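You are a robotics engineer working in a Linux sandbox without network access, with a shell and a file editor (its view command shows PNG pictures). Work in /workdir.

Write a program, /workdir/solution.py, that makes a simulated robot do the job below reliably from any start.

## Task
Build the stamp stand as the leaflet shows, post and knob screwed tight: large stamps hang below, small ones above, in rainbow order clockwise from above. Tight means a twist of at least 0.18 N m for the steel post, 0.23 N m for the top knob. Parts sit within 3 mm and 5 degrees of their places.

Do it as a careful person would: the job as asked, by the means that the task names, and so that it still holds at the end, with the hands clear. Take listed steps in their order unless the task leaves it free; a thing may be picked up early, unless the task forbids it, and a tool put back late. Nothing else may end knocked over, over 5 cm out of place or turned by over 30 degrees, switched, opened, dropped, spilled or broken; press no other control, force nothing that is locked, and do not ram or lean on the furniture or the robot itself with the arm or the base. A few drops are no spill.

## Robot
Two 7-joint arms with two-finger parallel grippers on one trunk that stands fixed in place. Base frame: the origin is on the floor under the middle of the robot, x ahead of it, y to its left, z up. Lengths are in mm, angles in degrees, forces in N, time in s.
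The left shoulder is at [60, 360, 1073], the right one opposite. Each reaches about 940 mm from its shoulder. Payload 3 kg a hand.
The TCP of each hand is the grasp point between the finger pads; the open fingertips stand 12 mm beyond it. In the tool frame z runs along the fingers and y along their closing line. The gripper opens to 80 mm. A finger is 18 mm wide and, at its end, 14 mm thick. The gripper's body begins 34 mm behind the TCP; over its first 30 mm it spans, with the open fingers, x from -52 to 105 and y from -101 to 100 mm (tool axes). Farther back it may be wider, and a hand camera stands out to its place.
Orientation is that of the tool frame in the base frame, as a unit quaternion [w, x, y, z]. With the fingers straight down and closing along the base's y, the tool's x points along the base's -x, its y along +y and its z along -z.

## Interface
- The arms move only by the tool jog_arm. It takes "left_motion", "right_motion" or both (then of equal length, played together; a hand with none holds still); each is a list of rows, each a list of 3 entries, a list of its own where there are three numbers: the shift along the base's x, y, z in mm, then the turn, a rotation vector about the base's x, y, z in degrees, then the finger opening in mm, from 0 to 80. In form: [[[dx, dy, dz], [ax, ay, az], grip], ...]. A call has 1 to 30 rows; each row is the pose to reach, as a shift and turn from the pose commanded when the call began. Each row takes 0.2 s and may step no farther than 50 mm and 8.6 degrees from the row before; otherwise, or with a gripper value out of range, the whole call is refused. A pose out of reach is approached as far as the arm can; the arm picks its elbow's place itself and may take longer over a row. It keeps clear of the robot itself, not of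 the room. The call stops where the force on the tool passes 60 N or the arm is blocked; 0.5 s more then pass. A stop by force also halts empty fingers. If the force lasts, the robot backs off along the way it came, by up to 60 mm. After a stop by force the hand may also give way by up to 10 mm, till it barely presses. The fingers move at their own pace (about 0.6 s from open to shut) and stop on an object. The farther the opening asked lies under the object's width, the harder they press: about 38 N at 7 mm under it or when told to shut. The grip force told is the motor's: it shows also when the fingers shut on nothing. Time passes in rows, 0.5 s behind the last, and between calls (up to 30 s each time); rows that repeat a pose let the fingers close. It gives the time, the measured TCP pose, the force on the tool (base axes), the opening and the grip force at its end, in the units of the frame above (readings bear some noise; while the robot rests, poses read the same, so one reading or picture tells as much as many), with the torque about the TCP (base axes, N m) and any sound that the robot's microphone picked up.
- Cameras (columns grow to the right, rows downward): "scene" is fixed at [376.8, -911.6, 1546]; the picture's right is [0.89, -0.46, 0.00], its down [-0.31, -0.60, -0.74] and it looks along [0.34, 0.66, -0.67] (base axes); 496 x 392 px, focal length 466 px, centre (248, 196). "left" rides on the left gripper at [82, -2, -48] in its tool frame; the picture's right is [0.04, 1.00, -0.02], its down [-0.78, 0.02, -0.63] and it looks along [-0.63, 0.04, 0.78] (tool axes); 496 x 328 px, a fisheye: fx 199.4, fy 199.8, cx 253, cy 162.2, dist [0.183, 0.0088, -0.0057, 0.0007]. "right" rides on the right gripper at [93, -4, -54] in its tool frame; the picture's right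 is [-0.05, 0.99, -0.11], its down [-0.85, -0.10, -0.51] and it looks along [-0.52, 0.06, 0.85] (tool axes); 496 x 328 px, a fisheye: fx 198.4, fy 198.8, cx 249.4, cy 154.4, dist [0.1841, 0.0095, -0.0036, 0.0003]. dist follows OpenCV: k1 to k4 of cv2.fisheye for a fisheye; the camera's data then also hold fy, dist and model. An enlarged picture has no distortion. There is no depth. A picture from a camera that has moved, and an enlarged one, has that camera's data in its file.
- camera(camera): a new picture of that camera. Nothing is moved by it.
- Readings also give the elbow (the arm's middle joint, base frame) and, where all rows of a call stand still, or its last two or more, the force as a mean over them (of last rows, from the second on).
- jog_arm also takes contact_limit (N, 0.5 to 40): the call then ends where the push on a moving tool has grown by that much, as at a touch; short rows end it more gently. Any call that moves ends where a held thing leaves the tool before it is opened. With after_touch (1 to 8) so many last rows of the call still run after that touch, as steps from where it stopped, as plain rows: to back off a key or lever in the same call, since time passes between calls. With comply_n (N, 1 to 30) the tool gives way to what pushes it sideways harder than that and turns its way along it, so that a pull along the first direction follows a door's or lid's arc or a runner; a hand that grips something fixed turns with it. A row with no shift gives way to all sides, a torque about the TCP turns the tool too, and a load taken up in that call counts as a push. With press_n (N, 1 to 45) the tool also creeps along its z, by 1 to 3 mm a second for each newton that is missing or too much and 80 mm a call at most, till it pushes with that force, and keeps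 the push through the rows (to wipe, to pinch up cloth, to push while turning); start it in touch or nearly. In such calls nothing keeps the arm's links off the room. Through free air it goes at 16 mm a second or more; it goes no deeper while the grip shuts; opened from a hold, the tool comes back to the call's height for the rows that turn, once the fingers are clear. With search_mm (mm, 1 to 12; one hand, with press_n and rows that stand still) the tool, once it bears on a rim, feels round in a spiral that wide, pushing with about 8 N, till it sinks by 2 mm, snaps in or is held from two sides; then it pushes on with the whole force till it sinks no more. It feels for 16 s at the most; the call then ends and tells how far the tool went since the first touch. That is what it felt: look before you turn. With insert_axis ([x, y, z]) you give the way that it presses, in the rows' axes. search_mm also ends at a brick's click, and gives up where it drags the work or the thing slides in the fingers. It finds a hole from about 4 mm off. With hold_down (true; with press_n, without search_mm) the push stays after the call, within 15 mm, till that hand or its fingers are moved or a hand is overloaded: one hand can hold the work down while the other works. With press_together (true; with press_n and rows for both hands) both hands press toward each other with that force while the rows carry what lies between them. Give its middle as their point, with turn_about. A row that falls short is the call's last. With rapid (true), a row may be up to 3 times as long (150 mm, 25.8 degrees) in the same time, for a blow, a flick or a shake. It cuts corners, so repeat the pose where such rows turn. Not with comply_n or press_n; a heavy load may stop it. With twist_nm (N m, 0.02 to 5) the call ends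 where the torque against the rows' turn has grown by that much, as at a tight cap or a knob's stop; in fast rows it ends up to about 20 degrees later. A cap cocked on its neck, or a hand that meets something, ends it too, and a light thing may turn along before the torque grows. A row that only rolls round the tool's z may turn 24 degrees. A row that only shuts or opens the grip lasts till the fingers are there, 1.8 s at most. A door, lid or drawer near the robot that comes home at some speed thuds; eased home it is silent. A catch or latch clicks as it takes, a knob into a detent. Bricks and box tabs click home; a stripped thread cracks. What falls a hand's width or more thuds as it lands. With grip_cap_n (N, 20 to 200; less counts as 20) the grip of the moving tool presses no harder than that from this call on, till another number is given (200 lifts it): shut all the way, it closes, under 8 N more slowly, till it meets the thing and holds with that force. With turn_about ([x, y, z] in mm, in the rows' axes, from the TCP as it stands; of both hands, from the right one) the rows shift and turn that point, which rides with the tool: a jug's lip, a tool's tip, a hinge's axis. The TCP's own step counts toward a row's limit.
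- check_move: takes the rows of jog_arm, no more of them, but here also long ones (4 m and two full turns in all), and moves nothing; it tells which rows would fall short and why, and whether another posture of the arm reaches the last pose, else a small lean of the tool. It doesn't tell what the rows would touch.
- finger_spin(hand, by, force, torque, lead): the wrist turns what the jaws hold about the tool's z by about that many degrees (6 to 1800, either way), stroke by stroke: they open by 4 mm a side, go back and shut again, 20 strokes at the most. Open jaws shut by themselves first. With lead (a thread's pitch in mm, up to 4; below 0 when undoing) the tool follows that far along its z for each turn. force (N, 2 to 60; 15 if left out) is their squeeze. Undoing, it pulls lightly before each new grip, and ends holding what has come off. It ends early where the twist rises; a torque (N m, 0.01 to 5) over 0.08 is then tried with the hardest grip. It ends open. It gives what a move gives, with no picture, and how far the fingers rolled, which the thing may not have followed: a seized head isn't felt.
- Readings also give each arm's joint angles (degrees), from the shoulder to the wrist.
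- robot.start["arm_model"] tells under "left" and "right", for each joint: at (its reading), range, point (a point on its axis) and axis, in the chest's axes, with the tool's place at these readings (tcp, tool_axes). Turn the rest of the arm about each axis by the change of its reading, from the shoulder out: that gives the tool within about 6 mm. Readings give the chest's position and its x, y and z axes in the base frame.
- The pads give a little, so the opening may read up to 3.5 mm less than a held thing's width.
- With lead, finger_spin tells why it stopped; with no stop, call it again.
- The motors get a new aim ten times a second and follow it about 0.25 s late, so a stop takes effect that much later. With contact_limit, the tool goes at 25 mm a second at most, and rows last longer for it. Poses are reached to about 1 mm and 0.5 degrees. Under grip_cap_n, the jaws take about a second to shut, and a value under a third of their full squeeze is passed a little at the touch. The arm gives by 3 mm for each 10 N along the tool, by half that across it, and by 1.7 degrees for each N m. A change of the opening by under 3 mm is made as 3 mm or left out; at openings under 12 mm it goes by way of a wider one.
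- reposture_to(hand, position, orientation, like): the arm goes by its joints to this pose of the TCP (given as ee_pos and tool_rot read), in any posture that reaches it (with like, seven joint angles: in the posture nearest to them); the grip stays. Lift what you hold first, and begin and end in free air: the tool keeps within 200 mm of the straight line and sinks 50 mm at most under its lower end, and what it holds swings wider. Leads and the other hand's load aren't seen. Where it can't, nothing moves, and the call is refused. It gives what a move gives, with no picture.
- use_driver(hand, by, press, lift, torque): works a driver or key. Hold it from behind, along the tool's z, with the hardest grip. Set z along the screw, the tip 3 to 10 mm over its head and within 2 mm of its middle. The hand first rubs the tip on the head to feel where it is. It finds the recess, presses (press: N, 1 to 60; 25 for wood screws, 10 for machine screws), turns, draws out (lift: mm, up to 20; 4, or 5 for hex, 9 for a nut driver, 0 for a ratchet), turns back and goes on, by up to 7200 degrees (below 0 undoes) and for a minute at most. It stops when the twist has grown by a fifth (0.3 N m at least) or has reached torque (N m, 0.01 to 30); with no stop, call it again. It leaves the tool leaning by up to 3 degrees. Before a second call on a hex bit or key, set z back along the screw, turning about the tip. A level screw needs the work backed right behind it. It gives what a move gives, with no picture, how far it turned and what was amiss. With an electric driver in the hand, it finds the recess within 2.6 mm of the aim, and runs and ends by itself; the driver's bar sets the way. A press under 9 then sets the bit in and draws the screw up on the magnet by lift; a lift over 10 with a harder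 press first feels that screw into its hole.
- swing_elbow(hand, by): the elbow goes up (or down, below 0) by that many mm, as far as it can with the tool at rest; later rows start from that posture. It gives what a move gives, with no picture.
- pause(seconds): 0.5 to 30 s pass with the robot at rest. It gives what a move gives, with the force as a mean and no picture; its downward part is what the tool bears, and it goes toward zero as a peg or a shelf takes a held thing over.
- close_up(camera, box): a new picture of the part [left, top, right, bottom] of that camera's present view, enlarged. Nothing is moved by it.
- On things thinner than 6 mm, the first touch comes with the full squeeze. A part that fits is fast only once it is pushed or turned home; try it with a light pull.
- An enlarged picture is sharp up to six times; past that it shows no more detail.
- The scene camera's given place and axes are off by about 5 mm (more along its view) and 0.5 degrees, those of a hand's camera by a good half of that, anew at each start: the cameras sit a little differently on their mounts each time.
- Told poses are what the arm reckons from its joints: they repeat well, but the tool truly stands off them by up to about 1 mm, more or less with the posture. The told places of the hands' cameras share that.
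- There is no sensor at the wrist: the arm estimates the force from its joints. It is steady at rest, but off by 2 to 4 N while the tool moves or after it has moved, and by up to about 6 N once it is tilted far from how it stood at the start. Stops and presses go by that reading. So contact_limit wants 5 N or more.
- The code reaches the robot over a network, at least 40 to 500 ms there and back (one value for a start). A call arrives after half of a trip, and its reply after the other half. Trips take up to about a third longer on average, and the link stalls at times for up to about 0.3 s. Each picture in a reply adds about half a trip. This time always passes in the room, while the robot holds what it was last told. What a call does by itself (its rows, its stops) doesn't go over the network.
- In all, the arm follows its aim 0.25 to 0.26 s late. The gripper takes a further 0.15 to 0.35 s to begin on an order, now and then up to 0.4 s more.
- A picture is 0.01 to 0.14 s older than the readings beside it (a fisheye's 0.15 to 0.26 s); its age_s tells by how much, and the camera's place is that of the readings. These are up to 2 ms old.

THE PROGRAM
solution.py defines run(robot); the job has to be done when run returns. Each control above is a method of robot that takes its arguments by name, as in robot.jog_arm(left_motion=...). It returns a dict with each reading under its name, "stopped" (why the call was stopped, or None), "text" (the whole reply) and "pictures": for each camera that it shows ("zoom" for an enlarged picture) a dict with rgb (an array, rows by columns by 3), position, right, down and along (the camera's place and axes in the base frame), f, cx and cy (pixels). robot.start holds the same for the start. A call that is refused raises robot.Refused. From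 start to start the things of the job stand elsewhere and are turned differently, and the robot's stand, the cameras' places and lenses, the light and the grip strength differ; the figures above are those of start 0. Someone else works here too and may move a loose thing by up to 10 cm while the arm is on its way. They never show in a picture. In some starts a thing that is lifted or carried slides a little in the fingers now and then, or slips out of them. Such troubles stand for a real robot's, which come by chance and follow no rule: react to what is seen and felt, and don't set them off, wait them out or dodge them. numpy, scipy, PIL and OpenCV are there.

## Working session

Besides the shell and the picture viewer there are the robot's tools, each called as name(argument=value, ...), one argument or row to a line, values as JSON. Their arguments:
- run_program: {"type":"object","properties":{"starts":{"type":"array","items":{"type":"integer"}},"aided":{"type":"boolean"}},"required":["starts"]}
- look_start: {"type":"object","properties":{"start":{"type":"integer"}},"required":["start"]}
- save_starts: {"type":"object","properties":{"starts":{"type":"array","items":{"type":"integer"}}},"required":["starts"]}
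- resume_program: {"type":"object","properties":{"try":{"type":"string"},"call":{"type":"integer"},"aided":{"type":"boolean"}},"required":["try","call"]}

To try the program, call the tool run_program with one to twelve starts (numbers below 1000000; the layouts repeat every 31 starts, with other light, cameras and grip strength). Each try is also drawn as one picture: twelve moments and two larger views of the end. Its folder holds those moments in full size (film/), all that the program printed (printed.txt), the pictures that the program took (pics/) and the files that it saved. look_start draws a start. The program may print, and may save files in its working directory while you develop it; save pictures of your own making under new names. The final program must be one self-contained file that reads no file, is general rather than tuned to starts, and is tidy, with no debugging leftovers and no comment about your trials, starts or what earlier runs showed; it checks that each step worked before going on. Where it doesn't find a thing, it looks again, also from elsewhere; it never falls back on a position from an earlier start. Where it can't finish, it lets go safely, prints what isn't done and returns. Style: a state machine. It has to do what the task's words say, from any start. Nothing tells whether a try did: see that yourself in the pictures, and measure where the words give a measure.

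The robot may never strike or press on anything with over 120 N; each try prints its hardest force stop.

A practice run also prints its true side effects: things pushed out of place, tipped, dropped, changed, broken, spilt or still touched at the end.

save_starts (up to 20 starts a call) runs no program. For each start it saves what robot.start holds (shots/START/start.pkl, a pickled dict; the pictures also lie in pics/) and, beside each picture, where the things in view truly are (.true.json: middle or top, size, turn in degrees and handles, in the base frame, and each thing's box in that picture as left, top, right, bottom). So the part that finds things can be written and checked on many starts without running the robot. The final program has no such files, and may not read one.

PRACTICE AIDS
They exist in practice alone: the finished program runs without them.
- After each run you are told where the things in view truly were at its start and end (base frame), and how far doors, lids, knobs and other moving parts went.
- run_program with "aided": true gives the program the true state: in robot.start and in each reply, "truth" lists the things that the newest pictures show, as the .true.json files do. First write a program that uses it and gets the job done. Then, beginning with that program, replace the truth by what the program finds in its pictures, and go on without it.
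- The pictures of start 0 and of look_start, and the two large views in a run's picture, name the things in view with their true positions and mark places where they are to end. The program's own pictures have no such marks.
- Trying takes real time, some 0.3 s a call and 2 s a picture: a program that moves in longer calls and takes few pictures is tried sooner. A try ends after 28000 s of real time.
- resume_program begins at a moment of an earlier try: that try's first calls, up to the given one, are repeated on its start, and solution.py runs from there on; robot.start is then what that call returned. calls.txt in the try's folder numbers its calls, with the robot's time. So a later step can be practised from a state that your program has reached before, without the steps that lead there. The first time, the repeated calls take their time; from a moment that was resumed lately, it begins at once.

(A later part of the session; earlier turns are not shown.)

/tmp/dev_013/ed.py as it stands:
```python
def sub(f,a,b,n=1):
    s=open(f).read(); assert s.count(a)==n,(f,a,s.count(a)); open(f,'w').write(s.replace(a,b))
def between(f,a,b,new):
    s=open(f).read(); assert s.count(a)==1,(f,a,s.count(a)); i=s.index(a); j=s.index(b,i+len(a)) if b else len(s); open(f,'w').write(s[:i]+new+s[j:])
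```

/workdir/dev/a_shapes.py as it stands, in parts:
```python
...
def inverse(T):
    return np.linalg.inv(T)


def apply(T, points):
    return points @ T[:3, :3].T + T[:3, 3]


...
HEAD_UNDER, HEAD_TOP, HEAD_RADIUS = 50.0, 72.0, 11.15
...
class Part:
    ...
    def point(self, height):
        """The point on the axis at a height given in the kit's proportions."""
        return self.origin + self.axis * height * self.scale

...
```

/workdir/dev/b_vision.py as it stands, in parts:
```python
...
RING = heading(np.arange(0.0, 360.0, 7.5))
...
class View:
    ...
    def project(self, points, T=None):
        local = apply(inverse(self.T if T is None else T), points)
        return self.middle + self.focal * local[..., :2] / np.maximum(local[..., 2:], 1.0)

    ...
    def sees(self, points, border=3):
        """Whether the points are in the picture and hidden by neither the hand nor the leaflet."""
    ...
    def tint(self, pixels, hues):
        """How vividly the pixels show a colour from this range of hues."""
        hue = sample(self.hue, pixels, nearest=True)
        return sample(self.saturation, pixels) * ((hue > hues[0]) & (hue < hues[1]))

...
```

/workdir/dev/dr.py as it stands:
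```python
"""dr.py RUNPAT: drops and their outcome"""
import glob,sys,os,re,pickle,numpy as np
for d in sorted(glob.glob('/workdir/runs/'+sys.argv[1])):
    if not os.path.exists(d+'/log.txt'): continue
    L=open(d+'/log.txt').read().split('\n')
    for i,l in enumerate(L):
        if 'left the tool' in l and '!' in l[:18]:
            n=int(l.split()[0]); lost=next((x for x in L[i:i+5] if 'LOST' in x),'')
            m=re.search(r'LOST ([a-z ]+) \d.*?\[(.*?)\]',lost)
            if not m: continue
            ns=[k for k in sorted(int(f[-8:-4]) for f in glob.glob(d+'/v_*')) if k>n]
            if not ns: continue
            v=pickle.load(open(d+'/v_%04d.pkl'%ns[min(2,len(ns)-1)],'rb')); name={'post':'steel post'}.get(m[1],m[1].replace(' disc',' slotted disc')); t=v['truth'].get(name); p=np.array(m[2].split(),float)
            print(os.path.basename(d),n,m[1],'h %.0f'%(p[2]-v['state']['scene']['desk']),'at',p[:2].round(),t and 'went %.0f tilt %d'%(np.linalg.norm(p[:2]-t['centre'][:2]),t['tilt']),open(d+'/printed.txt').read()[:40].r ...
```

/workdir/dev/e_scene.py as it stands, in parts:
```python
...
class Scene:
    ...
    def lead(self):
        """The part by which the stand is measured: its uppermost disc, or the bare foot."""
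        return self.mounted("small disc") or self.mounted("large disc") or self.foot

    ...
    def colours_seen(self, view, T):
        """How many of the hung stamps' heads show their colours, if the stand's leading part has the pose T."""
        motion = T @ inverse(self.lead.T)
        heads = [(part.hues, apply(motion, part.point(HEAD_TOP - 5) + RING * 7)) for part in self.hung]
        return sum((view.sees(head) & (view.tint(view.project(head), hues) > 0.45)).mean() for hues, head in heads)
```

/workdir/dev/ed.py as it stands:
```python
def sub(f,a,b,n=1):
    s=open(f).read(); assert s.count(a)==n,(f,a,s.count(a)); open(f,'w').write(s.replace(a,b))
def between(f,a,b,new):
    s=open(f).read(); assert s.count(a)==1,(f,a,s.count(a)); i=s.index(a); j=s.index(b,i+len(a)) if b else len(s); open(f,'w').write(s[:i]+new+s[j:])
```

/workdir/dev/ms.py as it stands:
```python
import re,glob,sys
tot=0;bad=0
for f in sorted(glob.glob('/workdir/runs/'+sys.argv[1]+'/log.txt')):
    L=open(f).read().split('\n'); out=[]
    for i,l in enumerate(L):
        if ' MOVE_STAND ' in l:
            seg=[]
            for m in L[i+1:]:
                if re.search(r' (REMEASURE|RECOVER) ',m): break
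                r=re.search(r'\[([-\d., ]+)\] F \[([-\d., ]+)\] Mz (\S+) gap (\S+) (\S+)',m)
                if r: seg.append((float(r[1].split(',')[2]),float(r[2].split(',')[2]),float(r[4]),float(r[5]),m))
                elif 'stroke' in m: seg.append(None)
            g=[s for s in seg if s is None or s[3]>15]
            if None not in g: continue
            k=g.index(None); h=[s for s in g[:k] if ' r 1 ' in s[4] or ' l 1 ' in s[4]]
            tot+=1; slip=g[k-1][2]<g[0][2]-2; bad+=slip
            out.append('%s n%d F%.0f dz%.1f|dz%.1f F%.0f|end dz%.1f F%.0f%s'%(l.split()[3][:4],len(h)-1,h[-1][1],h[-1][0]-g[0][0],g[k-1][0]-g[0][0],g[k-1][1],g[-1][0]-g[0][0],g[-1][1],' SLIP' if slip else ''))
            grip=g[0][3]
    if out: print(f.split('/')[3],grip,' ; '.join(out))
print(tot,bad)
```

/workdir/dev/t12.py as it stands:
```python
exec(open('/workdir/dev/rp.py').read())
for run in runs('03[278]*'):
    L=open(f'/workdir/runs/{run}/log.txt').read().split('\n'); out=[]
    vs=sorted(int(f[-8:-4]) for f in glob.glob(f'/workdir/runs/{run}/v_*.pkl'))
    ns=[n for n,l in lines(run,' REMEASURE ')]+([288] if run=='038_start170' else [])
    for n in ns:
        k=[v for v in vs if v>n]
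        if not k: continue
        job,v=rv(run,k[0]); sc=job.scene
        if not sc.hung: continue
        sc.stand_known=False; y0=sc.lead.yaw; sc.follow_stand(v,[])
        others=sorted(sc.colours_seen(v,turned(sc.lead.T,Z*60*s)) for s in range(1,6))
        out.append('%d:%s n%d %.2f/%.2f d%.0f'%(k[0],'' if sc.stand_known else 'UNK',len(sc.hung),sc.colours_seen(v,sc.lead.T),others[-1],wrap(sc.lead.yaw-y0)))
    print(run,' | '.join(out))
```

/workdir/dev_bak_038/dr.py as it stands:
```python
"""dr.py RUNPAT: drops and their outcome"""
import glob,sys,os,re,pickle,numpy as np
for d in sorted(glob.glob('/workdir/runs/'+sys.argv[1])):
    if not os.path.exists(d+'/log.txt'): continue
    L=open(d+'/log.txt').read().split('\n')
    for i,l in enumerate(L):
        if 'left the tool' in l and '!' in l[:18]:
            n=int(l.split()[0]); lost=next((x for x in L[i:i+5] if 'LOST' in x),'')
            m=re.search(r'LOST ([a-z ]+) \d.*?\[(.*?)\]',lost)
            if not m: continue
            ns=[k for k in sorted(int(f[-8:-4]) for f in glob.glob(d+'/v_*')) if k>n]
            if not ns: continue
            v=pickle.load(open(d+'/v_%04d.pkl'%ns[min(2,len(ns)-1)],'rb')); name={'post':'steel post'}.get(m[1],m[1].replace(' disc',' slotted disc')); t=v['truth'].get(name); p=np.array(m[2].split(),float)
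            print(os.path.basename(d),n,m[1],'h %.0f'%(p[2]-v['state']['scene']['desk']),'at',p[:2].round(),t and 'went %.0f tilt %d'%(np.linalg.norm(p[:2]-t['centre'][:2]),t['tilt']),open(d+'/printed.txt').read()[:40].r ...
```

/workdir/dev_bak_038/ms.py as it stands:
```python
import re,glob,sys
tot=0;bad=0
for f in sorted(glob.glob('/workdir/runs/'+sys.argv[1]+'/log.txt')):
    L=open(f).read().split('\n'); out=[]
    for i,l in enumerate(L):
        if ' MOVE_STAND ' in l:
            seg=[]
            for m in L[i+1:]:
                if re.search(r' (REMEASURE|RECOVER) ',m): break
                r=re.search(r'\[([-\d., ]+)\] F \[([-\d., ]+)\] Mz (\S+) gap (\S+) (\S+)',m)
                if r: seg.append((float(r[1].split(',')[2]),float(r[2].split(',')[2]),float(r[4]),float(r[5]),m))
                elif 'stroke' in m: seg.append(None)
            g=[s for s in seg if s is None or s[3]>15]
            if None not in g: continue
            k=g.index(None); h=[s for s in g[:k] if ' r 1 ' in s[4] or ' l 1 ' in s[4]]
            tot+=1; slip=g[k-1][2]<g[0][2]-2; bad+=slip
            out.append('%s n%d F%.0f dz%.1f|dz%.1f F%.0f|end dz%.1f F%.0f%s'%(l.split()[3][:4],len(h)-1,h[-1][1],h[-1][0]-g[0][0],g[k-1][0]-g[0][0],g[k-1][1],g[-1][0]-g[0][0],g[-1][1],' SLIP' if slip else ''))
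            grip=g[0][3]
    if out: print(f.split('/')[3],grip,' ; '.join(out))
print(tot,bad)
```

```bash
cd /workdir/dev && cat > p.py <<'E'
from ed import *
sub('e_scene.py','''        heads = [(part.hues, apply(motion, part.point(HEAD_TOP - 5) + RING * 7)) for part in self.hung]
''','''        heads = [(part.hue + np.array([-17, 17]), apply(motion, part.point(HEAD_TOP - 5) + RING * 7)) for part in self.hung]
''')
E
PYTHONPATH=. python3 p.py; python3 t12.py; grep -n "hue" c_find.py a_shapes.py | head -30
```

```text
032_start155 298: n5 3.67/0.00 d-0 | 464: n6 3.27/0.00 d0
032_start156 458: n6 2.73/0.00 d0
032_start157 268: n3 1.98/0.00 d-0 | 333: n5 3.42/0.00 d-0 | 468: n6 2.62/0.00 d0
032_start158 321: n5 4.02/0.00 d-0 | 455: n5 4.21/0.00 d-0 | 800: n6 2.81/0.00 d-1 | 984: n11 6.06/0.50 d0
032_start159 459: n6 2.29/0.00 d0
032_start160 357: n5 4.19/0.00 d3 | 498: n6 2.94/0.06 d0 | 632: n11 6.58/1.00 d1 | 654: n11 6.27/0.60 d0
032_start161 227: n2 1.85/0.00 d0 | 475: n6 2.35/0.00 d-4 | 510: n6 2.42/0.00 d-0 | 545: n6 2.48/0.00 d-1 | 580: n6 2.48/0.00 d-1 | 711: n11 6.67/0.79 d-0
032_start162 289: n4 2.96/0.00 d0 | 470: n6 2.81/0.00 d-0
032_start163 353: n4 2.79/0.00 d0 | 564: n6 2.77/0.00 d-0 | 694: n11 5.54/0.06 d5
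032_start164 290: n4 2.38/0.00 d3 | 484: n6 2.90/0.00 d-0 | 615: n11 7.19/0.54 d0
032_start45 319: n5 3.94/0.00 d-0 | 523: n6 3.02/0.00 d-0
032_start75 319: n5 3.46/0.00 d-0 | 466: n6 2.60/0.02 d-0
037_start165 365: n4 2.79/0.00 d0 | 562: n6 2.81/0.00 d-0 | 652: n9 4.69/1.00 d0
037_start166 319: n4 2.23/0.00 d1 | 489: n6 2.73/0.00 d0 | 637: n11 6.65/0.58 d1
037_start167 443: n6 2.69/0.00 d-5
037_start168 313: n5 3.15/0.00 d60 | 333: n5 3.00/0.00 d0 | 489: n6 3.04/0.02 d-0
037_start169 321: n5 3.21/0.00 d0 | 484: n6 3.06/0.00 d0
037_start170 
037_start186 324: n5 2.23/0.00 d0 | 514: n6 3.15/0.00 d-0
037_start187 339: n4 3.25/0.00 d0 | 587: n6 3.06/0.00 d2 | 736: n11 6.58/1.00 d-0
037_start188 229: n1 0.69/0.00 d1
037_start189 288: n4 2.17/0.00 d0 | 458: n6 2.92/0.00 d0
037_start190 526: n6 2.44/0.00 d2 | 772: n11 5.54/0.50 d8
037_start191 401: n5 3.90/0.00 d-0 | 569: n6 3.10/0.00 d0
038_start170 404: n5 1.83/1.38 d26 | 290: n3 1.75/0.00 d-179
038_start192 275: n3 2.25/0.00 d0 | 338: n5 3.19/0.10 d-0 | 487: n6 2.65/0.00 d-0 | 619: n11 6.73/0.75 d-0
038_start193 265: n3 2.50/0.00 d0 | 453: n6 2.38/0.00 d-1
038_start194 328: n4 2.56/0.00 d-0 | 517: n6 2.77/0.00 d-0 | 646: n11 6.33/0.12 d0
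038_start195 465: n6 3.12/0.06 d-1
038_start196 283: n3 1.60/0.00 d0 | 516: n6 3.15/0.04 d-0 | 628: n9 4.65/1.06 d-0 | 718: n11 5.40/0.19 d-0
038_start197 304: n4 1.96/0.00 d0 | 473: n6 3.17/0.08 d1 | 634: n11 6.27/0.77 d-0
038_start198 318: n4 3.25/0.00 d0 | 488: n6 3.17/0.02 d-26 | 619: n11 6.25/0.48 d0 | 640: n11 6.42/0.00 d-0
038_start199 312: n5 3.40/0.00 d0 | 468: n6 2.85/0.06 d-0
038_start200 348: n5 3.71/0.00 d-0 | 515: n6 2.96/0.00 d0
038_start201 274: n3 2.04/0.00 d0 | 340: n5 2.21/0.00 d0 | 503: n6 2.54/0.00 d0 | 636: n11 6.33/0.56 d0
038_start217 301: n5 2.96/0.00 d0 | 447: n6 3.13/0.00 d-0
c_find.py:121:                              material, part.hues).mean(0) for share, more in rings)
c_find.py:171:            votes = sum(view.sees(keys) * (view.likeness(view.project(keys), material, part.hues) - 0.25) for view in views)
c_find.py:310:def hue_of(stamp, views, others):
c_find.py:312:    hues = [hue for view, at in pixels for hue in sample(view.hue, at, nearest=True)[view.tint(at, stamp.hues) > 0.3]]
c_find.py:313:    return np.median(hues) if hues else stamp.hue
c_find.py:317:    """Gives the stamps of each size their colours in the order of their hues."""
c_find.py:320:        seen = sorted(((stamp.hue, stamp.T) for stamp in tier), key=lambda entry: entry[0])
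c_find.py:321:        for stamp, (hue, T) in zip(tier, seen):
c_find.py:322:            stamp.hue, stamp.T = hue, T
a_shapes.py:175:        self.hues, self.hue = HUE_FAMILY.get(colour), USUAL_HUE.get(colour)
```

```bash
cd /workdir/dev && cat > p.py <<'E'
from ed import *
sub('e_scene.py','''        motion = T @ inverse(self.lead.T)
        heads = [(part.hue + np.array([-17, 17]), apply(motion, part.point(HEAD_TOP - 5) + RING * 7)) for part in self.hung]
        return sum((view.sees(head) & (view.tint(view.project(head), hues) > 0.45)).mean() for hues, head in heads)
''','''        count = 0.0
        for stamp in self.hung:
            head = apply(T @ inverse(self.lead.T), stamp.point(HEAD_TOP - 5) + RING * 7)
            count += (view.sees(head) & (view.tint(view.project(head), (stamp.hue - 17, stamp.hue + 17)) > 0.45)).mean()
        return count
''')
E
PYTHONPATH=. python3 p.py; python3 t12.py | tail -3; ./mk STOP_TIME=2600
```

```text
038_start200 348: n5 3.71/0.00 d-0 | 515: n6 2.96/0.00 d0
038_start201 274: n3 2.04/0.00 d0 | 340: n5 2.21/0.00 d0 | 503: n6 2.54/0.00 d0 | 636: n11 6.33/0.56 d0
038_start217 301: n5 2.96/0.00 d0 | 447: n6 3.13/0.00 d-0
```

run_program(
  starts=[170,197,218,219,220,221,222,223,224,225,226,227],
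  aided=true,
)

```text
start 170: the program ran to its end; ended at 1626 s after 822 calls; force stops 0; side effects: none; picture: runs/039_start170/film.png
truly, at the start (base frame, mm): stamp stand foot middle [709.0, -42.0, 805.0], turned -82.0 degrees; large slotted disc middle [608.0, 174.0, 758.0], turned -86.0 degrees; large red stamp middle [707.0, -377.0, 786.0], turned -55.0 degrees; large orange stamp middle [641.0, -297.0, 786.0], turned -95.0 degrees; large yellow stamp middle [593.0, -52.0, 786.0], turned -129.0 degrees; large green stamp middle [834.0, -306.0, 786.0], turned -102.0 degrees; large blue stamp middle [801.0, -220.0, 786.0], turned -96.0 degrees; large purple stamp middle [746.0, -224.0, 786.0], turned -95.0 degrees; small slotted disc middle [819.0, -507.0, 758.0], turned 30.0 degrees; small red stamp middle [881.0, -255.0, 786.0], turned -64.0 degrees; small orange stamp middle [612.0, -99.0, 786.0], turned -25.0 degrees; small yellow stamp middle [625.0, -184.0, 786.0], turned -175.0 degrees; small green stamp middle [582.0, 18.0, 786.0], turned 125.0 degrees; small blue stamp middle [725.0, -149.0, 786.0], turned 152.0 degrees; small purple stamp middle [719.0, -312.0, 786.0], turned 104.0 degrees; steel post middle [747.0, 177.0, 817.0], turned 147.0 degrees
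truly, at the end (base frame, mm): stamp stand foot middle [705.0, -37.0, 805.0], turned 85.0 degrees; large slotted disc middle [706.0, -37.0, 839.0], turned 62.0 degrees; large red stamp middle [651.0, -7.0, 822.0], turned -155.0 degrees; large orange stamp middle [704.0, 25.0, 822.0], turned 167.0 degrees; large yellow stamp middle [758.0, -5.0, 822.0], turned 108.0 degrees; large green stamp middle [760.0, -67.0, 822.0], turned 63.0 degrees; large blue stamp middle [707.0, -99.0, 822.0], turned 34.0 degrees; large purple stamp middle [653.0, -70.0, 822.0], turned -135.0 degrees; small slotted disc middle [706.0, -37.0, 937.0], turned -59.0 degrees; small red stamp middle [664.0, -13.0, 919.0], turned 27.0 degrees; small orange stamp middle [705.0, 10.0, 919.0], turned -139.0 degrees; small yellow stamp middle [747.0, -13.0, 919.0], turned 24.0 degrees; small green stamp middle [748.0, -61.0, 919.0], turned -23.0 degrees; small blue stamp middle [707.0, -84.0, 919.0], turned 135.0 degrees; small purple stamp middle [665.0, -61.0, 919.0], turned 124.0 degrees; steel post middle [705.0, -37.0, 902.0], turned 171.0 degrees
The stamp stand is built.

start 197: the program ran to its end; ended at 1392 s after 854 calls; force stops 0; side effects: none; picture: runs/039_start197/film.png
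truly, at the start (base frame, mm): stamp stand foot middle [722.0, -105.0, 814.0], turned -85.0 degrees; large slotted disc middle [607.0, 98.0, 767.0], turned -29.0 degrees; large red stamp middle [748.0, -450.0, 795.0], turned 110.0 degrees; large orange stamp middle [638.0, -233.0, 795.0], turned -158.0 degrees; large yellow stamp middle [778.0, -255.0, 795.0], turned 10.0 degrees; large green stamp middle [887.0, -382.0, 795.0], turned -112.0 degrees; large blue stamp middle [786.0, -341.0, 795.0], turned 125.0 degrees; large purple stamp middle [626.0, -338.0, 795.0], turned 124.0 degrees; small slotted disc middle [831.0, -556.0, 767.0], turned -14.0 degrees; small red stamp middle [843.0, -197.0, 795.0], turned 116.0 degrees; small orange stamp middle [692.0, -293.0, 795.0], turned 142.0 degrees; small yellow stamp middle [734.0, -368.0, 795.0], turned -6.0 degrees; small green stamp middle [951.0, -400.0, 795.0], turned 125.0 degrees; small blue stamp middle [854.0, -235.0, 795.0], turned 14.0 degrees; small purple stamp middle [599.0, -103.0, 795.0], turned 169.0 degrees; steel post middle [760.0, 188.0, 826.0], turned -169.0 degrees
truly, at the end (base frame, mm): stamp stand foot middle [722.0, -105.0, 814.0], turned 90.0 degrees; large slotted disc middle [722.0, -105.0, 850.0], turned 128.0 degrees; large red stamp middle [665.0, -83.0, 832.0], turned 42.0 degrees; large orange stamp middle [712.0, -44.0, 832.0], turned 134.0 degrees; large yellow stamp middle [771.0, -65.0, 832.0], turned -18.0 degrees; large green stamp middle [781.0, -127.0, 832.0], turned 72.0 degrees; large blue stamp middle [732.0, -167.0, 832.0], turned -110.0 degrees; large purple stamp middle [674.0, -144.0, 832.0], turned 154.0 degrees; small slotted disc middle [722.0, -104.0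, 948.0], turned -172.0 degrees; small red stamp middle [676.0, -85.0, 930.0], turned -111.0 degrees; small orange stamp middle [715.0, -57.0, 930.0], turned 68.0 degrees; small yellow stamp middle [759.0, -74.0, 930.0], turned -148.0 degrees; small green stamp middle [766.0, -122.0, 930.0], turned -53.0 degrees; small blue stamp middle [728.0, -152.0, 930.0], turned 89.0 degrees; small purple stamp middle [684.0, -134.0, 930.0], turned -176.0 degrees; steel post middle [722.0, -105.0, 913.0], turned 61.0 degrees
The stamp stand is built.

start 218: the program ran to its end; ended at 1102 s after 598 calls; force stops 0; side effects: none; picture: runs/039_start218/film.png
truly, at the start (base frame, mm): stamp stand foot middle [610.0, -168.0, 798.0], turned -122.0 degrees; large slotted disc middle [517.0, 55.0, 749.0], turned -77.0 degrees; large red stamp middle [480.0, -417.0, 778.0], turned 72.0 degrees; large orange stamp middle [771.0, -421.0, 778.0], turned -112.0 degrees; large yellow stamp middle [467.0, -234.0, 778.0], turned 45.0 degrees; large green stamp middle [787.0, -512.0, 778.0], turned 14.0 degrees; large blue stamp middle [669.0, -384.0, 778.0], turned -89.0 degrees; large purple stamp middle [602.0, -305.0, 778.0], turned -128.0 degrees; small slotted disc middle [535.0, -589.0, 749.0], turned -159.0 degrees; small red stamp middle [707.0, -571.0, 778.0], turned 144.0 degrees; small orange stamp middle [436.0, -68.0, 778.0], turned -120.0 degrees; small yellow stamp middle [618.0, -443.0, 778.0], turned 119.0 degrees; small green stamp middle [601.0, -389.0, 778.0], turned -156.0 degrees; small blue stamp middle [442.0, -350.0, 778.0], turned 109.0 degrees; small purple stamp middle [512.0, -299.0, 778.0], turned -160.0 degrees; steel post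 middle [658.0, 59.0, 810.0], turned -132.0 degrees
truly, at the end (base frame, mm): stamp stand foot middle [611.0, -167.0, 798.0], turned -123.0 degrees; large slotted disc middle [611.0, -168.0, 834.0], turned -109.0 degrees; large red stamp middle [673.0, -188.0, 816.0], turned 101.0 degrees; large orange stamp middle [624.0, -231.0, 816.0], turned -33.0 degrees; large yellow stamp middle [562.0, -210.0, 815.0], turned 111.0 degrees; large green stamp middle [551.0, -147.0, 815.0], turned 55.0 degrees; large blue stamp middle [598.0, -105.0, 815.0], turned -118.0 degrees; large purple stamp middle [660.0, -126.0, 816.0], turned -86.0 degrees; small slotted disc middle [611.0, -168.0, 936.0], turned -109.0 degrees; small red stamp middle [657.0, -185.0, 917.0], turned -17.0 degrees; small orange stamp middle [620.0, -217.0, 917.0], turned -42.0 degrees; small yellow stamp middle [573.0, -201.0, 917.0], turned 173.0 degrees; small green stamp middle [565.0, -151.0, 917.0], turned 174.0 degrees; small blue stamp middle [602.0, -119.0, 917.0], turned 174.0 degrees; small purple stamp middle [649.0, -136.0, 917.0], turned -142.0 degrees; steel post middle [611.0, -167.0, 900.0], turned -121.0 degrees
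The stamp stand is built.

start 219: the program ran to its end; ended at 1006 s after 592 calls; force stops 0; side effects: none; picture: runs/039_start219/film.png
truly, at the start (base frame, mm): stamp stand foot middle [640.0, -47.0, 813.0], turned 119.0 degrees; large slotted disc middle [510.0, 141.0, 764.0], turned -85.0 degrees; large red stamp middle [589.0, -339.0, 793.0], turned 63.0 degrees; large orange stamp middle [626.0, -211.0, 793.0], turned -85.0 degrees; large yellow stamp middle [551.0, -218.0, 793.0], turned -2.0 degrees; large green stamp middle [661.0, -340.0, 793.0], turned 152.0 degrees; large blue stamp middle [763.0, -286.0, 793.0], turned -168.0 degrees; large purple stamp middle [873.0, -277.0, 793.0], turned -120.0 degrees; small slotted disc middle [767.0, -561.0, 764.0], turned 157.0 degrees; small red stamp middle [836.0, -359.0, 793.0], turned 1.0 degrees; small orange stamp middle [555.0, -279.0, 793.0], turned -148.0 degrees; small yellow stamp middle [486.0, -110.0, 793.0], turned -87.0 degrees; small green stamp middle [668.0, -182.0, 793.0], turned -7.0 degrees; small blue stamp middle [551.0, -154.0, 793.0], turned 174.0 degrees; small purple stamp middle [481.0, -27.0, 793.0], turned -89.0 degrees; steel post middle [644.0, 175.0, 825.0], turned 52.0 degrees
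truly, at the end (base frame, mm): stamp stand foot middle [651.0, -48.0, 813.0], turned -71.0 degrees; large slotted disc middle [651.0, -48.0, 849.0], turned 67.0 degrees; large red stamp middle [592.0, -21.0, 830.0], turned 39.0 degrees; large orange stamp middle [644.0, 16.0, 830.0], turned -156.0 degrees; large yellow stamp middle [702.0, -9.0, 830.0], turned 168.0 degrees; large green stamp middle [709.0, -72.0, 830.0], turned -3.0 degrees; large blue stamp middle [659.0, -111.0, 830.0], turned -45.0 degrees; large purple stamp middle [599.0, -86.0, 830.0], turned -142.0 degrees; small slotted disc middle [651.0, -48.0, 951.0], turned -174.0 degrees; small red stamp middle [606.0, -28.0, 933.0], turned -34.0 degrees; small orange stamp middle [645.0, 2.0, 933.0], turned 164.0 degrees; small yellow stamp middle [692.0, -17.0, 933.0], turned -87.0 degrees; small green stamp middle [697.0, -67.0, 933.0], turned 89.0 degrees; small blue stamp middle [657.0, -97.0, 933.0], turned -137.0 degrees; small purple stamp middle [611.0, -77.0, 933.0], turned -88.0 degrees; steel post middle [651.0, -48.0, 915.0], turned -43.0 degrees
The stamp stand is built.

start 220: the program ran to its end; ended at 1141 s after 617 calls; force stops 0; side effects: none; picture: runs/039_start220/film.png
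truly, at the start (base frame, mm): stamp stand foot middle [625.0, -116.0, 811.0], turned 8.0 degrees; large slotted disc middle [497.0, 129.0, 761.0], turned -167.0 degrees; large red stamp middle [476.0, -95.0, 791.0], turned 75.0 degrees; large orange stamp middle [537.0, -535.0, 791.0], turned 11.0 degrees; large yellow stamp middle [673.0, -273.0, 791.0], turned -66.0 degrees; large green stamp middle [552.0, -325.0, 791.0], turned 21.0 degrees; large blue stamp middle [500.0, -171.0, 791.0], turned -85.0 degrees; large purple stamp middle [575.0, -242.0, 791.0], turned 147.0 degrees; small slotted disc middle [706.0, -588.0, 761.0], turned -60.0 degrees; small red stamp middle [710.0, -333.0, 791.0], turned 46.0 degrees; small orange stamp middle [638.0, -393.0, 791.0], turned -126.0 degrees; small yellow stamp middle [633.0, -339.0, 791.0], turned 63.0 degrees; small green stamp middle [762.0, -441.0, 791.0], turned 124.0 degrees; small blue stamp middle [520.0, -274.0, 791.0], turned 20.0 degrees; small purple stamp middle [546.0, -435.0, 791.0], turned -118.0 degrees; steel post middle [629.0, 145.0, 824.0], turned -91.0 degrees
truly, at the end (base frame, mm): stamp stand foot middle [625.0, -114.0, 811.0], turned 96.0 degrees; large slotted disc middle [624.0, -114.0, 848.0], turned -97.0 degrees; large red stamp middle [664.0, -61.0, 829.0], turned -146.0 degrees; large orange stamp middle [689.0, -121.0, 829.0], turned 161.0 degrees; large yellow stamp middle [650.0, -173.0, 829.0], turned -45.0 degrees; large green stamp middle [585.0, -165.0, 829.0], turned 123.0 degrees; large blue stamp middle [560.0, -107.0, 829.0], turned -81.0 degrees; large purple stamp middle [599.0, -55.0, 829.0], turned 56.0 degrees; small slotted disc middle [625.0, -114.0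, 952.0], turned -37.0 degrees; small red stamp middle [656.0, -72.0, 933.0], turned 99.0 degrees; small orange stamp middle [675.0, -120.0, 933.0], turned 58.0 degrees; small yellow stamp middle [645.0, -160.0, 933.0], turned -136.0 degrees; small green stamp middle [596.0, -154.0, 933.0], turned 177.0 degrees; small blue stamp middle [575.0, -107.0, 933.0], turned -10.0 degrees; small purple stamp middle [605.0, -66.0, 933.0], turned -28.0 degrees; steel post middle [625.0, -114.0, 915.0], turned -145.0 degrees
The stamp stand is built.

start 221: the program ran to its end; ended at 1092 s after 655 calls; force stops 0; side effects: none; picture: runs/039_start221/film.png
truly, at the start (base frame, mm): stamp stand foot middle [512.0, -200.0, 806.0], turned -96.0 degrees; large slotted disc middle [404.0, 33.0, 757.0], turned 33.0 degrees; large red stamp middle [436.0, -338.0, 786.0], turned -77.0 degrees; large orange stamp middle [664.0, -464.0, 786.0], turned -28.0 degrees; large yellow stamp middle [362.0, -155.0, 786.0], turned 179.0 degrees; large green stamp middle [376.0, -284.0, 786.0], turned -96.0 degrees; large blue stamp middle [619.0, -524.0, 786.0], turned -95.0 degrees; large purple stamp middle [388.0, -630.0, 786.0], turned -57.0 degrees; small slotted disc middle [553.0, -703.0, 757.0], turned -153.0 degrees; small red stamp middle [508.0, -338.0, 786.0], turned -80.0 degrees; small orange stamp middle [566.0, -84.0, 786.0], turned -3.0 degrees; small yellow stamp middle [389.0, -396.0, 786.0], turned -177.0 degrees; small green stamp middle [477.0, -415.0, 786.0], turned -156.0 degrees; small blue stamp middle [595.0, -308.0, 786.0], turned 137.0 degrees; small purple stamp middle [598.0, -432.0, 786.0], turned -161.0 degrees; steel post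 middle [566.0, 59.0, 819.0], turned -7.0 degrees
truly, at the end (base frame, mm): stamp stand foot middle [515.0, -202.0, 806.0], turned 81.0 degrees; large slotted disc middle [514.0, -202.0, 843.0], turned -166.0 degrees; large red stamp middle [451.0, -185.0, 824.0], turned 100.0 degrees; large orange stamp middle [498.0, -138.0, 824.0], turned -154.0 degrees; large yellow stamp middle [560.0, -156.0, 824.0], turned 78.0 degrees; large green stamp middle [577.0, -219.0, 824.0], turned 56.0 degrees; large blue stamp middle [530.0, -264.0, 824.0], turned 45.0 degrees; large purple stamp middle [467.0, -247.0, 824.0], turned 156.0 degrees; small slotted disc middle [514.0, -201.0, 947.0], turned 74.0 degrees; small red stamp middle [466.0, -189.0, 928.0], turned -170.0 degrees; small orange stamp middle [502.0, -153.0, 928.0], turned 16.0 degrees; small yellow stamp middle [551.0, -167.0, 928.0], turned -39.0 degrees; small green stamp middle [562.0, -215.0, 928.0], turned 22.0 degrees; small blue stamp middle [527.0, -252.0, 928.0], turned 36.0 degrees; small purple stamp middle [477.0, -238.0, 928.0], turned 76.0 degrees; steel post middle [515.0, -202.0, 910.0], turned -170.0 degrees
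The stamp stand is built.

start 222: the program ran to its end; ended at 1108 s after 669 calls; force stops 0; side effects: none; picture: runs/039_start222/film.png
truly, at the start (base frame, mm): stamp stand foot middle [655.0, -62.0, 817.0], turned 91.0 degrees; large slotted disc middle [602.0, 134.0, 768.0], turned -5.0 degrees; large red stamp middle [664.0, -246.0, 797.0], turned -109.0 degrees; large orange stamp middle [737.0, -310.0, 797.0], turned -85.0 degrees; large yellow stamp middle [898.0, -355.0, 797.0], turned 3.0 degrees; large green stamp middle [838.0, -405.0, 797.0], turned 5.0 degrees; large blue stamp middle [655.0, -355.0, 797.0], turned 97.0 degrees; large purple stamp middle [800.0, -176.0, 797.0], turned -46.0 degrees; small slotted disc middle [780.0, -581.0, 768.0], turned -73.0 degrees; small red stamp middle [822.0, -296.0, 797.0], turned -114.0 degrees; small orange stamp middle [732.0, -434.0, 797.0], turned -175.0 degrees; small yellow stamp middle [677.0, -294.0, 797.0], turned -88.0 degrees; small green stamp middle [800.0, -77.0, 797.0], turned 54.0 degrees; small blue stamp middle [599.0, -237.0, 797.0], turned 132.0 degrees; small purple stamp middle [748.0, -241.0, 797.0], turned 101.0 degrees; steel post middle [743.0, 170.0, 829.0], turned 28.0 degrees
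truly, at the end (base frame, mm): stamp stand foot middle [654.0, -62.0, 817.0], turned 94.0 degrees; large slotted disc middle [654.0, -62.0, 853.0], turned -19.0 degrees; large red stamp middle [717.0, -51.0, 835.0], turned 83.0 degrees; large orange stamp middle [696.0, -111.0, 835.0], turned 45.0 degrees; large yellow stamp middle [632.0, -124.0, 835.0], turned 63.0 degrees; large green stamp middle [590.0, -74.0, 835.0], turned 52.0 degrees; large blue stamp middle [611.0, -14.0, 835.0], turned 49.0 degrees; large purple stamp middle [674.0, -1.0, 835.0], turned -166.0 degrees; small slotted disc middle [655.0, -62.0, 956.0], turned 101.0 degrees; small red stamp middle [703.0, -54.0, 937.0], turned 88.0 degrees; small orange stamp middle [687.0, -101.0, 937.0], turned -44.0 degrees; small yellow stamp middle [637.0, -110.0, 937.0], turned -30.0 degrees; small green stamp middle [606.0, -71.0, 937.0], turned -31.0 degrees; small blue stamp middle [621.0, -24.0, 937.0], turned -97.0 degrees; small purple stamp middle [671.0, -15.0, 937.0], turned -8.0 degrees; steel post middle [654.0, -62.0, 919.0], turned 64.0 degrees
The stamp stand is built.

start 223: the program ran to its end; ended at 1127 s after 636 calls; force stops 0; side effects: none; picture: runs/039_start223/film.png
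truly, at the start (base frame, mm): stamp stand foot middle [710.0, -58.0, 804.0], turned -93.0 degrees; large slotted disc middle [597.0, 144.0, 757.0], turned -89.0 degrees; large red stamp middle [761.0, -241.0, 785.0], turned -68.0 degrees; large orange stamp middle [938.0, -293.0, 785.0], turned -135.0 degrees; large yellow stamp middle [693.0, -217.0, 785.0], turned -59.0 degrees; large green stamp middle [706.0, -274.0, 785.0], turned 173.0 degrees; large blue stamp middle [824.0, -243.0, 785.0], turned -82.0 degrees; large purple stamp middle [683.0, -376.0, 785.0], turned 130.0 degrees; small slotted disc middle [707.0, -531.0, 757.0], turned 35.0 degrees; small red stamp middle [873.0, -330.0, 785.0], turned -101.0 degrees; small orange stamp middle [609.0, -22.0, 785.0], turned -159.0 degrees; small yellow stamp middle [774.0, -361.0, 785.0], turned 64.0 degrees; small green stamp middle [734.0, 92.0, 785.0], turned 51.0 degrees; small blue stamp middle [582.0, -212.0, 785.0], turned 115.0 degrees; small purple stamp middle [580.0, -101.0, 785.0], turned 39.0 degrees; steel post middle [736.0, 208.0, 816.0], turned 91.0 degrees
truly, at the end (base frame, mm): stamp stand foot middle [709.0, -60.0, 804.0], turned -121.0 degrees; large slotted disc middle [709.0, -61.0, 839.0], turned -134.0 degrees; large red stamp middle [753.0, -103.0, 821.0], turned -4.0 degrees; large orange stamp middle [693.0, -120.0, 821.0], turned -48.0 degrees; large yellow stamp middle [650.0, -78.0, 821.0], turned -154.0 degrees; large green stamp middle [665.0, -17.0, 821.0], turned -172.0 degrees; large blue stamp middle [724.0, 0.0, 821.0], turned -114.0 degrees; large purple stamp middle [768.0, -44.0, 821.0], turned -59.0 degrees; small slotted disc middle [709.0, -61.0, 937.0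], turned -134.0 degrees; small red stamp middle [743.0, -94.0, 919.0], turned 37.0 degrees; small orange stamp middle [699.0, -107.0, 919.0], turned -58.0 degrees; small yellow stamp middle [663.0, -74.0, 919.0], turned -113.0 degrees; small green stamp middle [675.0, -27.0, 919.0], turned 67.0 degrees; small blue stamp middle [721.0, -15.0, 919.0], turned 12.0 degrees; small purple stamp middle [755.0, -47.0, 919.0], turned 174.0 degrees; steel post middle [709.0, -60.0, 902.0], turned -110.0 degrees
The stamp stand is built.

start 224: the program ran to its end; ended at 1054 s after 638 calls; force stops 0; side effects: none; picture: runs/039_start224/film.png
truly, at the start (base frame, mm): stamp stand foot middle [678.0, -68.0, 811.0], turned -56.0 degrees; large slotted disc middle [519.0, 126.0, 766.0], turned -54.0 degrees; large red stamp middle [504.0, -209.0, 793.0], turned 7.0 degrees; large orange stamp middle [932.0, -243.0, 793.0], turned -122.0 degrees; large yellow stamp middle [684.0, -188.0, 793.0], turned -58.0 degrees; large green stamp middle [579.0, -342.0, 793.0], turned -55.0 degrees; large blue stamp middle [647.0, -325.0, 793.0], turned -138.0 degrees; large purple stamp middle [785.0, -252.0, 793.0], turned -81.0 degrees; small slotted disc middle [701.0, -445.0, 766.0], turned 22.0 degrees; small red stamp middle [755.0, -180.0, 793.0], turned 154.0 degrees; small orange stamp middle [537.0, -2.0, 793.0], turned -60.0 degrees; small yellow stamp middle [620.0, -248.0, 793.0], turned -107.0 degrees; small green stamp middle [747.0, -306.0, 793.0], turned -110.0 degrees; small blue stamp middle [551.0, -177.0, 793.0], turned -128.0 degrees; small purple stamp middle [593.0, -204.0, 793.0], turned -70.0 degrees; steel post middle [662.0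, 190.0, 822.0], turned 136.0 degrees
truly, at the end (base frame, mm): stamp stand foot middle [683.0, -71.0, 811.0], turned 180.0 degrees; large slotted disc middle [683.0, -71.0, 844.0], turned 161.0 degrees; large red stamp middle [624.0, -82.0, 827.0], turned 6.0 degrees; large orange stamp middle [643.0, -26.0, 827.0], turned 178.0 degrees; large yellow stamp middle [701.0, -15.0, 827.0], turned 107.0 degrees; large green stamp middle [740.0, -60.0, 827.0], turned 136.0 degrees; large blue stamp middle [722.0, -115.0, 827.0], turned 41.0 degrees; large purple stamp middle [662.0, -125.0, 827.0], turned -22.0 degrees; small slotted disc middle [683.0, -71.0, 937.0], turned 40.0 degrees; small red stamp middle [637.0, -80.0, 920.0], turned 81.0 degrees; small orange stamp middle [654.0, -37.0, 920.0], turned -73.0 degrees; small yellow stamp middle [698.0, -28.0, 920.0], turned -61.0 degrees; small green stamp middle [728.0, -63.0, 920.0], turned -63.0 degrees; small blue stamp middle [714.0, -106.0, 920.0], turned 4.0 degrees; small purple stamp middle [668.0, -114.0, 920.0], turned -106.0 degrees; steel post middle [683.0, -71.0, 904.0], turned 166.0 degrees
The stamp stand is built.

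start 225: the program ran to its end; ended at 1519 s after 715 calls; force stops 0; side effects: none; picture: runs/039_start225/film.png
truly, at the start (base frame, mm): stamp stand foot middle [724.0, -109.0, 805.0], turned -63.0 degrees; large slotted disc middle [613.0, 92.0, 756.0], turned -79.0 degrees; large red stamp middle [633.0, -290.0, 785.0], turned -43.0 degrees; large orange stamp middle [940.0, -386.0, 785.0], turned 105.0 degrees; large yellow stamp middle [584.0, -145.0, 785.0], turned 50.0 degrees; large green stamp middle [610.0, -235.0, 785.0], turned 8.0 degrees; large blue stamp middle [771.0, -355.0, 785.0], turned 167.0 degrees; large purple stamp middle [729.0, -258.0, 785.0], turned -104.0 degrees; small slotted disc middle [925.0, -539.0, 756.0], turned 154.0 degrees; small red stamp middle [655.0, -492.0, 785.0], turned 78.0 degrees; small orange stamp middle [813.0, -289.0, 785.0], turned -67.0 degrees; small yellow stamp middle [825.0, -244.0, 785.0], turned 50.0 degrees; small green stamp middle [595.0, -376.0, 785.0], turned 3.0 degrees; small blue stamp middle [613.0, -436.0, 785.0], turned -69.0 degrees; small purple stamp middle [766.0, -445.0, 785.0], turned -13.0 degrees; steel post middle [738.0, 184.0, 817.0], turned 41.0 degrees
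truly, at the end (base frame, mm): stamp stand foot middle [722.0, -104.0, 805.0], turned -121.0 degrees; large slotted disc middle [723.0, -104.0, 840.0], turned -155.0 degrees; large red stamp middle [751.0, -161.0, 822.0], turned 72.0 degrees; large orange stamp middle [688.0, -157.0, 822.0], turned 67.0 degrees; large yellow stamp middle [660.0, -100.0, 822.0], turned 24.0 degrees; large green stamp middle [695.0, -48.0, 822.0], turned -31.0 degrees; large blue stamp middle [757.0, -52.0, 822.0], turned 69.0 degrees; large purple stamp middle [786.0, -108.0, 822.0], turned 100.0 degrees; small slotted disc middle [723.0, -105.0, 941.0], turned 145.0 degrees; small red stamp middle [744.0, -149.0, 922.0], turned -154.0 degrees; small orange stamp middle [694.0, -146.0, 922.0], turned 109.0 degrees; small yellow stamp middle [675.0, -101.0, 922.0], turned -15.0 degrees; small green stamp middle [701.0, -59.0, 922.0], turned 131.0 degrees; small blue stamp middle [751.0, -65.0, 922.0], turned 168.0 degrees; small purple stamp middle [772.0, -109.0, 922.0], turned 174.0 degrees; steel post middle [722.0, -104.0, 905.0], turned 95.0 degrees
The stamp stand is built.

start 226: the program ran to its end; ended at 1159 s after 652 calls; force stops 0; side effects: none; picture: runs/039_start226/film.png
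truly, at the start (base frame, mm): stamp stand foot middle [636.0, -96.0, 794.0], turned -74.0 degrees; large slotted disc middle [526.0, 79.0, 749.0], turned -90.0 degrees; large red stamp middle [803.0, -452.0, 776.0], turned 140.0 degrees; large orange stamp middle [545.0, -339.0, 776.0], turned 175.0 degrees; large yellow stamp middle [669.0, -342.0, 776.0], turned 42.0 degrees; large green stamp middle [683.0, -452.0, 776.0], turned -5.0 degrees; large blue stamp middle [646.0, -203.0, 776.0], turned -170.0 degrees; large purple stamp middle [497.0, -173.0, 776.0], turned 40.0 degrees; small slotted disc middle [726.0, -573.0, 749.0], turned -121.0 degrees; small red stamp middle [586.0, -264.0, 776.0], turned 112.0 degrees; small orange stamp middle [850.0, -372.0, 776.0], turned -95.0 degrees; small yellow stamp middle [597.0, -195.0, 776.0], turned -46.0 degrees; small green stamp middle [613.0, -381.0, 776.0], turned 108.0 degrees; small blue stamp middle [556.0, -468.0, 776.0], turned 2.0 degrees; small purple stamp middle [502.0, -235.0, 776.0], turned 132.0 degrees; steel post middle [657.0, 113.0, 806.0], turned -149.0 degrees
truly, at the end (base frame, mm): stamp stand foot middle [636.0, -94.0, 794.0], turned 178.0 degrees; large slotted disc middle [636.0, -94.0, 828.0], turned 143.0 degrees; large red stamp middle [661.0, -149.0, 811.0], turned -118.0 degrees; large orange stamp middle [601.0, -142.0, 811.0], turned 180.0 degrees; large yellow stamp middle [578.0, -87.0, 811.0], turned 48.0 degrees; large green stamp middle [612.0, -41.0, 811.0], turned -35.0 degrees; large blue stamp middle [671.0, -48.0, 811.0], turned -44.0 degrees; large purple stamp middle [696.0, -102.0, 811.0], turned -38.0 degrees; small slotted disc middle [636.0, -94.0,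 922.0], turned -97.0 degrees; small red stamp middle [652.0, -137.0, 904.0], turned -171.0 degrees; small orange stamp middle [607.0, -131.0, 904.0], turned -124.0 degrees; small yellow stamp middle [589.0, -89.0, 904.0], turned -74.0 degrees; small green stamp middle [618.0, -53.0, 904.0], turned 53.0 degrees; small blue stamp middle [664.0, -57.0, 904.0], turned 30.0 degrees; small purple stamp middle [682.0, -99.0, 904.0], turned -55.0 degrees; steel post middle [636.0, -94.0, 888.0], turned -124.0 degrees
The stamp stand is built.

start 227: the program ran to its end; ended at 1319 s after 807 calls; force stops 0; side effects: none; picture: runs/039_start227/film.png
truly, at the start (base frame, mm): stamp stand foot middle [794.0, 122.0, 799.0], turned -79.0 degrees; large slotted disc middle [678.0, 359.0, 753.0], turned -94.0 degrees; large red stamp middle [711.0, -38.0, 781.0], turned 63.0 degrees; large orange stamp middle [944.0, -219.0, 781.0], turned 151.0 degrees; large yellow stamp middle [630.0, -233.0, 781.0], turned 31.0 degrees; large green stamp middle [693.0, 71.0, 781.0], turned 168.0 degrees; large blue stamp middle [805.0, -89.0, 781.0], turned -16.0 degrees; large purple stamp middle [817.0, 1.0, 781.0], turned -101.0 degrees; small slotted disc middle [753.0, -280.0, 753.0], turned -169.0 degrees; small red stamp middle [853.0, -290.0, 781.0], turned -161.0 degrees; small orange stamp middle [747.0, -146.0, 781.0], turned 80.0 degrees; small yellow stamp middle [619.0, -24.0, 781.0], turned 52.0 degrees; small green stamp middle [610.0, 209.0, 781.0], turned -122.0 degrees; small blue stamp middle [614.0, 68.0, 781.0], turned 172.0 degrees; small purple stamp middle [824.0, -148.0, 781.0], turned -128.0 degrees; steel post middle [817.0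, 349.0, 811.0], turned 115.0 degrees
truly, at the end (base frame, mm): stamp stand foot middle [796.0, 123.0, 799.0], turned -140.0 degrees; large slotted disc middle [796.0, 123.0, 833.0], turned 175.0 degrees; large red stamp middle [791.0, 62.0, 816.0], turned 127.0 degrees; large orange stamp middle [741.0, 96.0, 816.0], turned 153.0 degrees; large yellow stamp middle [746.0, 156.0, 816.0], turned -3.0 degrees; large green stamp middle [800.0, 182.0, 816.0], turned 123.0 degrees; large blue stamp middle [850.0, 149.0, 816.0], turned -158.0 degrees; large purple stamp middle [846.0, 89.0, 816.0], turned 9.0 degrees; small slotted disc middle [796.0, 124.0, 928.0], turned 55.0 degrees; small red stamp middle [791.0, 78.0, 911.0], turned -101.0 degrees; small orange stamp middle [753.0, 104.0, 911.0], turned 166.0 degrees; small yellow stamp middle [757.0, 152.0, 911.0], turned 28.0 degrees; small green stamp middle [801.0, 169.0, 911.0], turned 157.0 degrees; small blue stamp middle [837.0, 143.0, 911.0], turned -127.0 degrees; small purple stamp middle [833.0, 96.0, 911.0], turned -9.0 degrees; steel post middle [796.0, 123.0, 894.0], turned -155.0 degrees
The stamp stand is built.
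```

```bash
cd /workdir/dev; python3 chk.py '039*'; ./tr '039*' | cut -c1-260; python3 dr.py '039*'; python3 ms.py '039*' | grep -E 'SLIP|^[0-9]+ [0-9]'
```

```text
039_start170 1.0 0.2 0.9 1.1 1.2 0.5 | 0.7 1.0 0.7 0.7 1.0 0.7 tiers -1 foot moves []
039_start197 1.7 1.6 1.6 1.8 1.3 1.3 | 1.4 1.0 1.2 0.9 0.7 0.2 tiers 0 foot moves []
039_start218 1.3 0.9 0.5 1.3 0.9 0.5 | 1.6 0.7 0.1 1.6 0.7 1.0 tiers 0 foot moves []
039_start219 1.8 1.0 0.8 2.2 1.4 1.1 | 1.1 0.7 1.4 1.5 1.3 0.9 tiers -1 foot moves [(167, 11)]
039_start220 0.6 1.1 1.6 1.7 1.7 1.7 | 1.3 0.7 1.0 1.9 1.0 1.0 tiers 0 foot moves []
039_start221 1.1 0.3 1.3 1.1 1.7 0.6 | 2.2 1.4 1.4 0.9 1.7 1.7 tiers 0 foot moves []
039_start222 1.6 0.7 1.0 0.4 1.1 1.3 | 2.2 1.4 1.6 0.8 0.9 0.8 tiers 0 foot moves []
039_start223 1.4 1.7 0.8 1.1 0.6 0.8 | 0.9 1.9 0.5 0.9 0.9 0.8 tiers 0 foot moves []
039_start224 0.9 1.2 1.3 1.2 0.7 2.6 | 1.3 1.3 0.7 0.2 1.5 0.7 tiers -1 foot moves []
039_start225 1.3 1.7 1.6 2.0 2.5 1.6 | 0.8 0.9 1.2 1.7 0.6 0.4 tiers 0 foot moves []
039_start226 1.8 0.9 1.0 1.8 1.6 1.3 | 2.1 1.3 1.4 1.4 0.4 0.7 tiers 0 foot moves []
039_start227 0.8 1.4 1.8 1.8 0.9 0.8 | 1.2 0.5 1.2 2.0 1.7 1.8 tiers 0 foot moves []
== 039_start170  822 1626 END cpu 77
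things have moved near post: 109 | SEARCH post: 112 | ADJUST Lred: 257 | MOVE_STAND Lpurple: 272 341 | ADJUST Lgreen: 399 | right hand lost its hold: 600 | SEARCH Sred: 603 757 | ADJUST Syellow: 649 | MOVE_STAND Sblue: 664 687 | SET_DOWN Sred: 743 773 | 
== 039_start197  854 1392 END cpu 60
Ldisc isnt where it was: 57 | SET_DOWN Sred: 123 | right hand lost its hold: 272 698 | SEARCH Lyellow: 275 | MOVE_STAND Lpurple: 325 | ADJUST Lpurple: 367 533 | SET_DOWN Sorange: 413 | SET_DOWN Lyellow: 436 | MOVE_STAND Lyellow: 447 | ADJUST Lgreen: 503 | ADJU
== 039_start218  598 1102 END cpu 50
search_mm: 116 | SET_DOWN knob: 289 | 
== 039_start219  592 1006 END cpu 55
search_mm: 96 119 | MOVE_STAND Lred: 232 | ADJUST Lyellow: 334 | 
== 039_start220  617 1141 END cpu 54
right hand lost its hold: 217 | SEARCH Lyellow: 220 | MOVE_STAND Lpurple: 287 | ADJUST Lred: 344 | 
== 039_start221  655 1092 END cpu 57
SET_DOWN Sblue: 91 | ADJUST Lorange: 347 | search_mm: 409 | MOVE_STAND Sorange: 590 | 
== 039_start222  669 1108 END cpu 54
SET_DOWN Sgreen: 83 | SET_DOWN knob: 106 | search_mm: 161 | MOVE_STAND Lorange: 317 | SET_DOWN Sblue: 409 | MOVE_STAND Sgreen: 610 | 
== 039_start223  636 1127 END cpu 57
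search_mm: 95 118 | MOVE_STAND Lpurple: 206 | SET_DOWN Lorange: 301 | MOVE_STAND Lorange: 312 | MOVE_STAND Sgreen: 575 | 
== 039_start224  638 1054 END cpu 54
SET_DOWN knob: 82 | search_mm: 116 416 | ADJUST Lorange: 245 | MOVE_STAND Lred: 281 | ADJUST Lpurple: 355 | 
== 039_start225  715 1518 END cpu 49
SET_DOWN knob: 83 | MOVE_STAND Lred: 312 | SET_DOWN Sdisc: 379 | things have moved near Sdisc: 398 | SEARCH Sdisc: 400 | MOVE_STAND Syellow: 624 | ADJUST Sblue: 679 | ADJUST Spurple: 696 | 
== 039_start226  652 1159 END cpu 55
search_mm: 117 | ADJUST Lorange: 231 | MOVE_STAND Lyellow: 267 | SET_DOWN knob: 381 | ADJUST Sorange: 572 587 | ADJUST Syellow: 635 | 
== 039_start227  807 1319 END cpu 64
Sdisc isnt where it was: 18 | SET_DOWN knob: 100 | ADJUST Lorange: 293 | MOVE_STAND Lpurple: 308 | ADJUST Lred: 389 | things have moved near knob: 440 | SEARCH knob: 442 | ADJUST Spurple: 554 | MOVE_STAND Sgreen: 613 | ADJUST Sorange: 712 | ADJUST Sblue: 727 |
039_start170 600 small red stamp h 40 at [ 880. -255.] went 53 tilt 91 The stamp stand is built. 
039_start197 272 large yellow stamp h 39 at [ 776. -256.] went 66 tilt 96 The stamp stand is built. 
039_start197 698 small orange stamp h 36 at [ 635. -252.] went 1 tilt 0 The stamp stand is built. 
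039_start220 217 large yellow stamp h 40 at [ 673. -273.] went 0 tilt 0 The stamp stand is built. 
039_start170 56.5 larg n4 F-30 dz1.0|dz12.4 F2|end dz12.3 F21 ; larg n4 F-28 dz0.0|dz18.1 F4|end dz18.2 F24 SLIP ; smal n4 F-28 dz0.1|dz16.9 F5|end dz16.8 F26 SLIP ; smal n4 F-29 dz0.1|dz4.0 F-22|end dz4.0 F4
21 2
```

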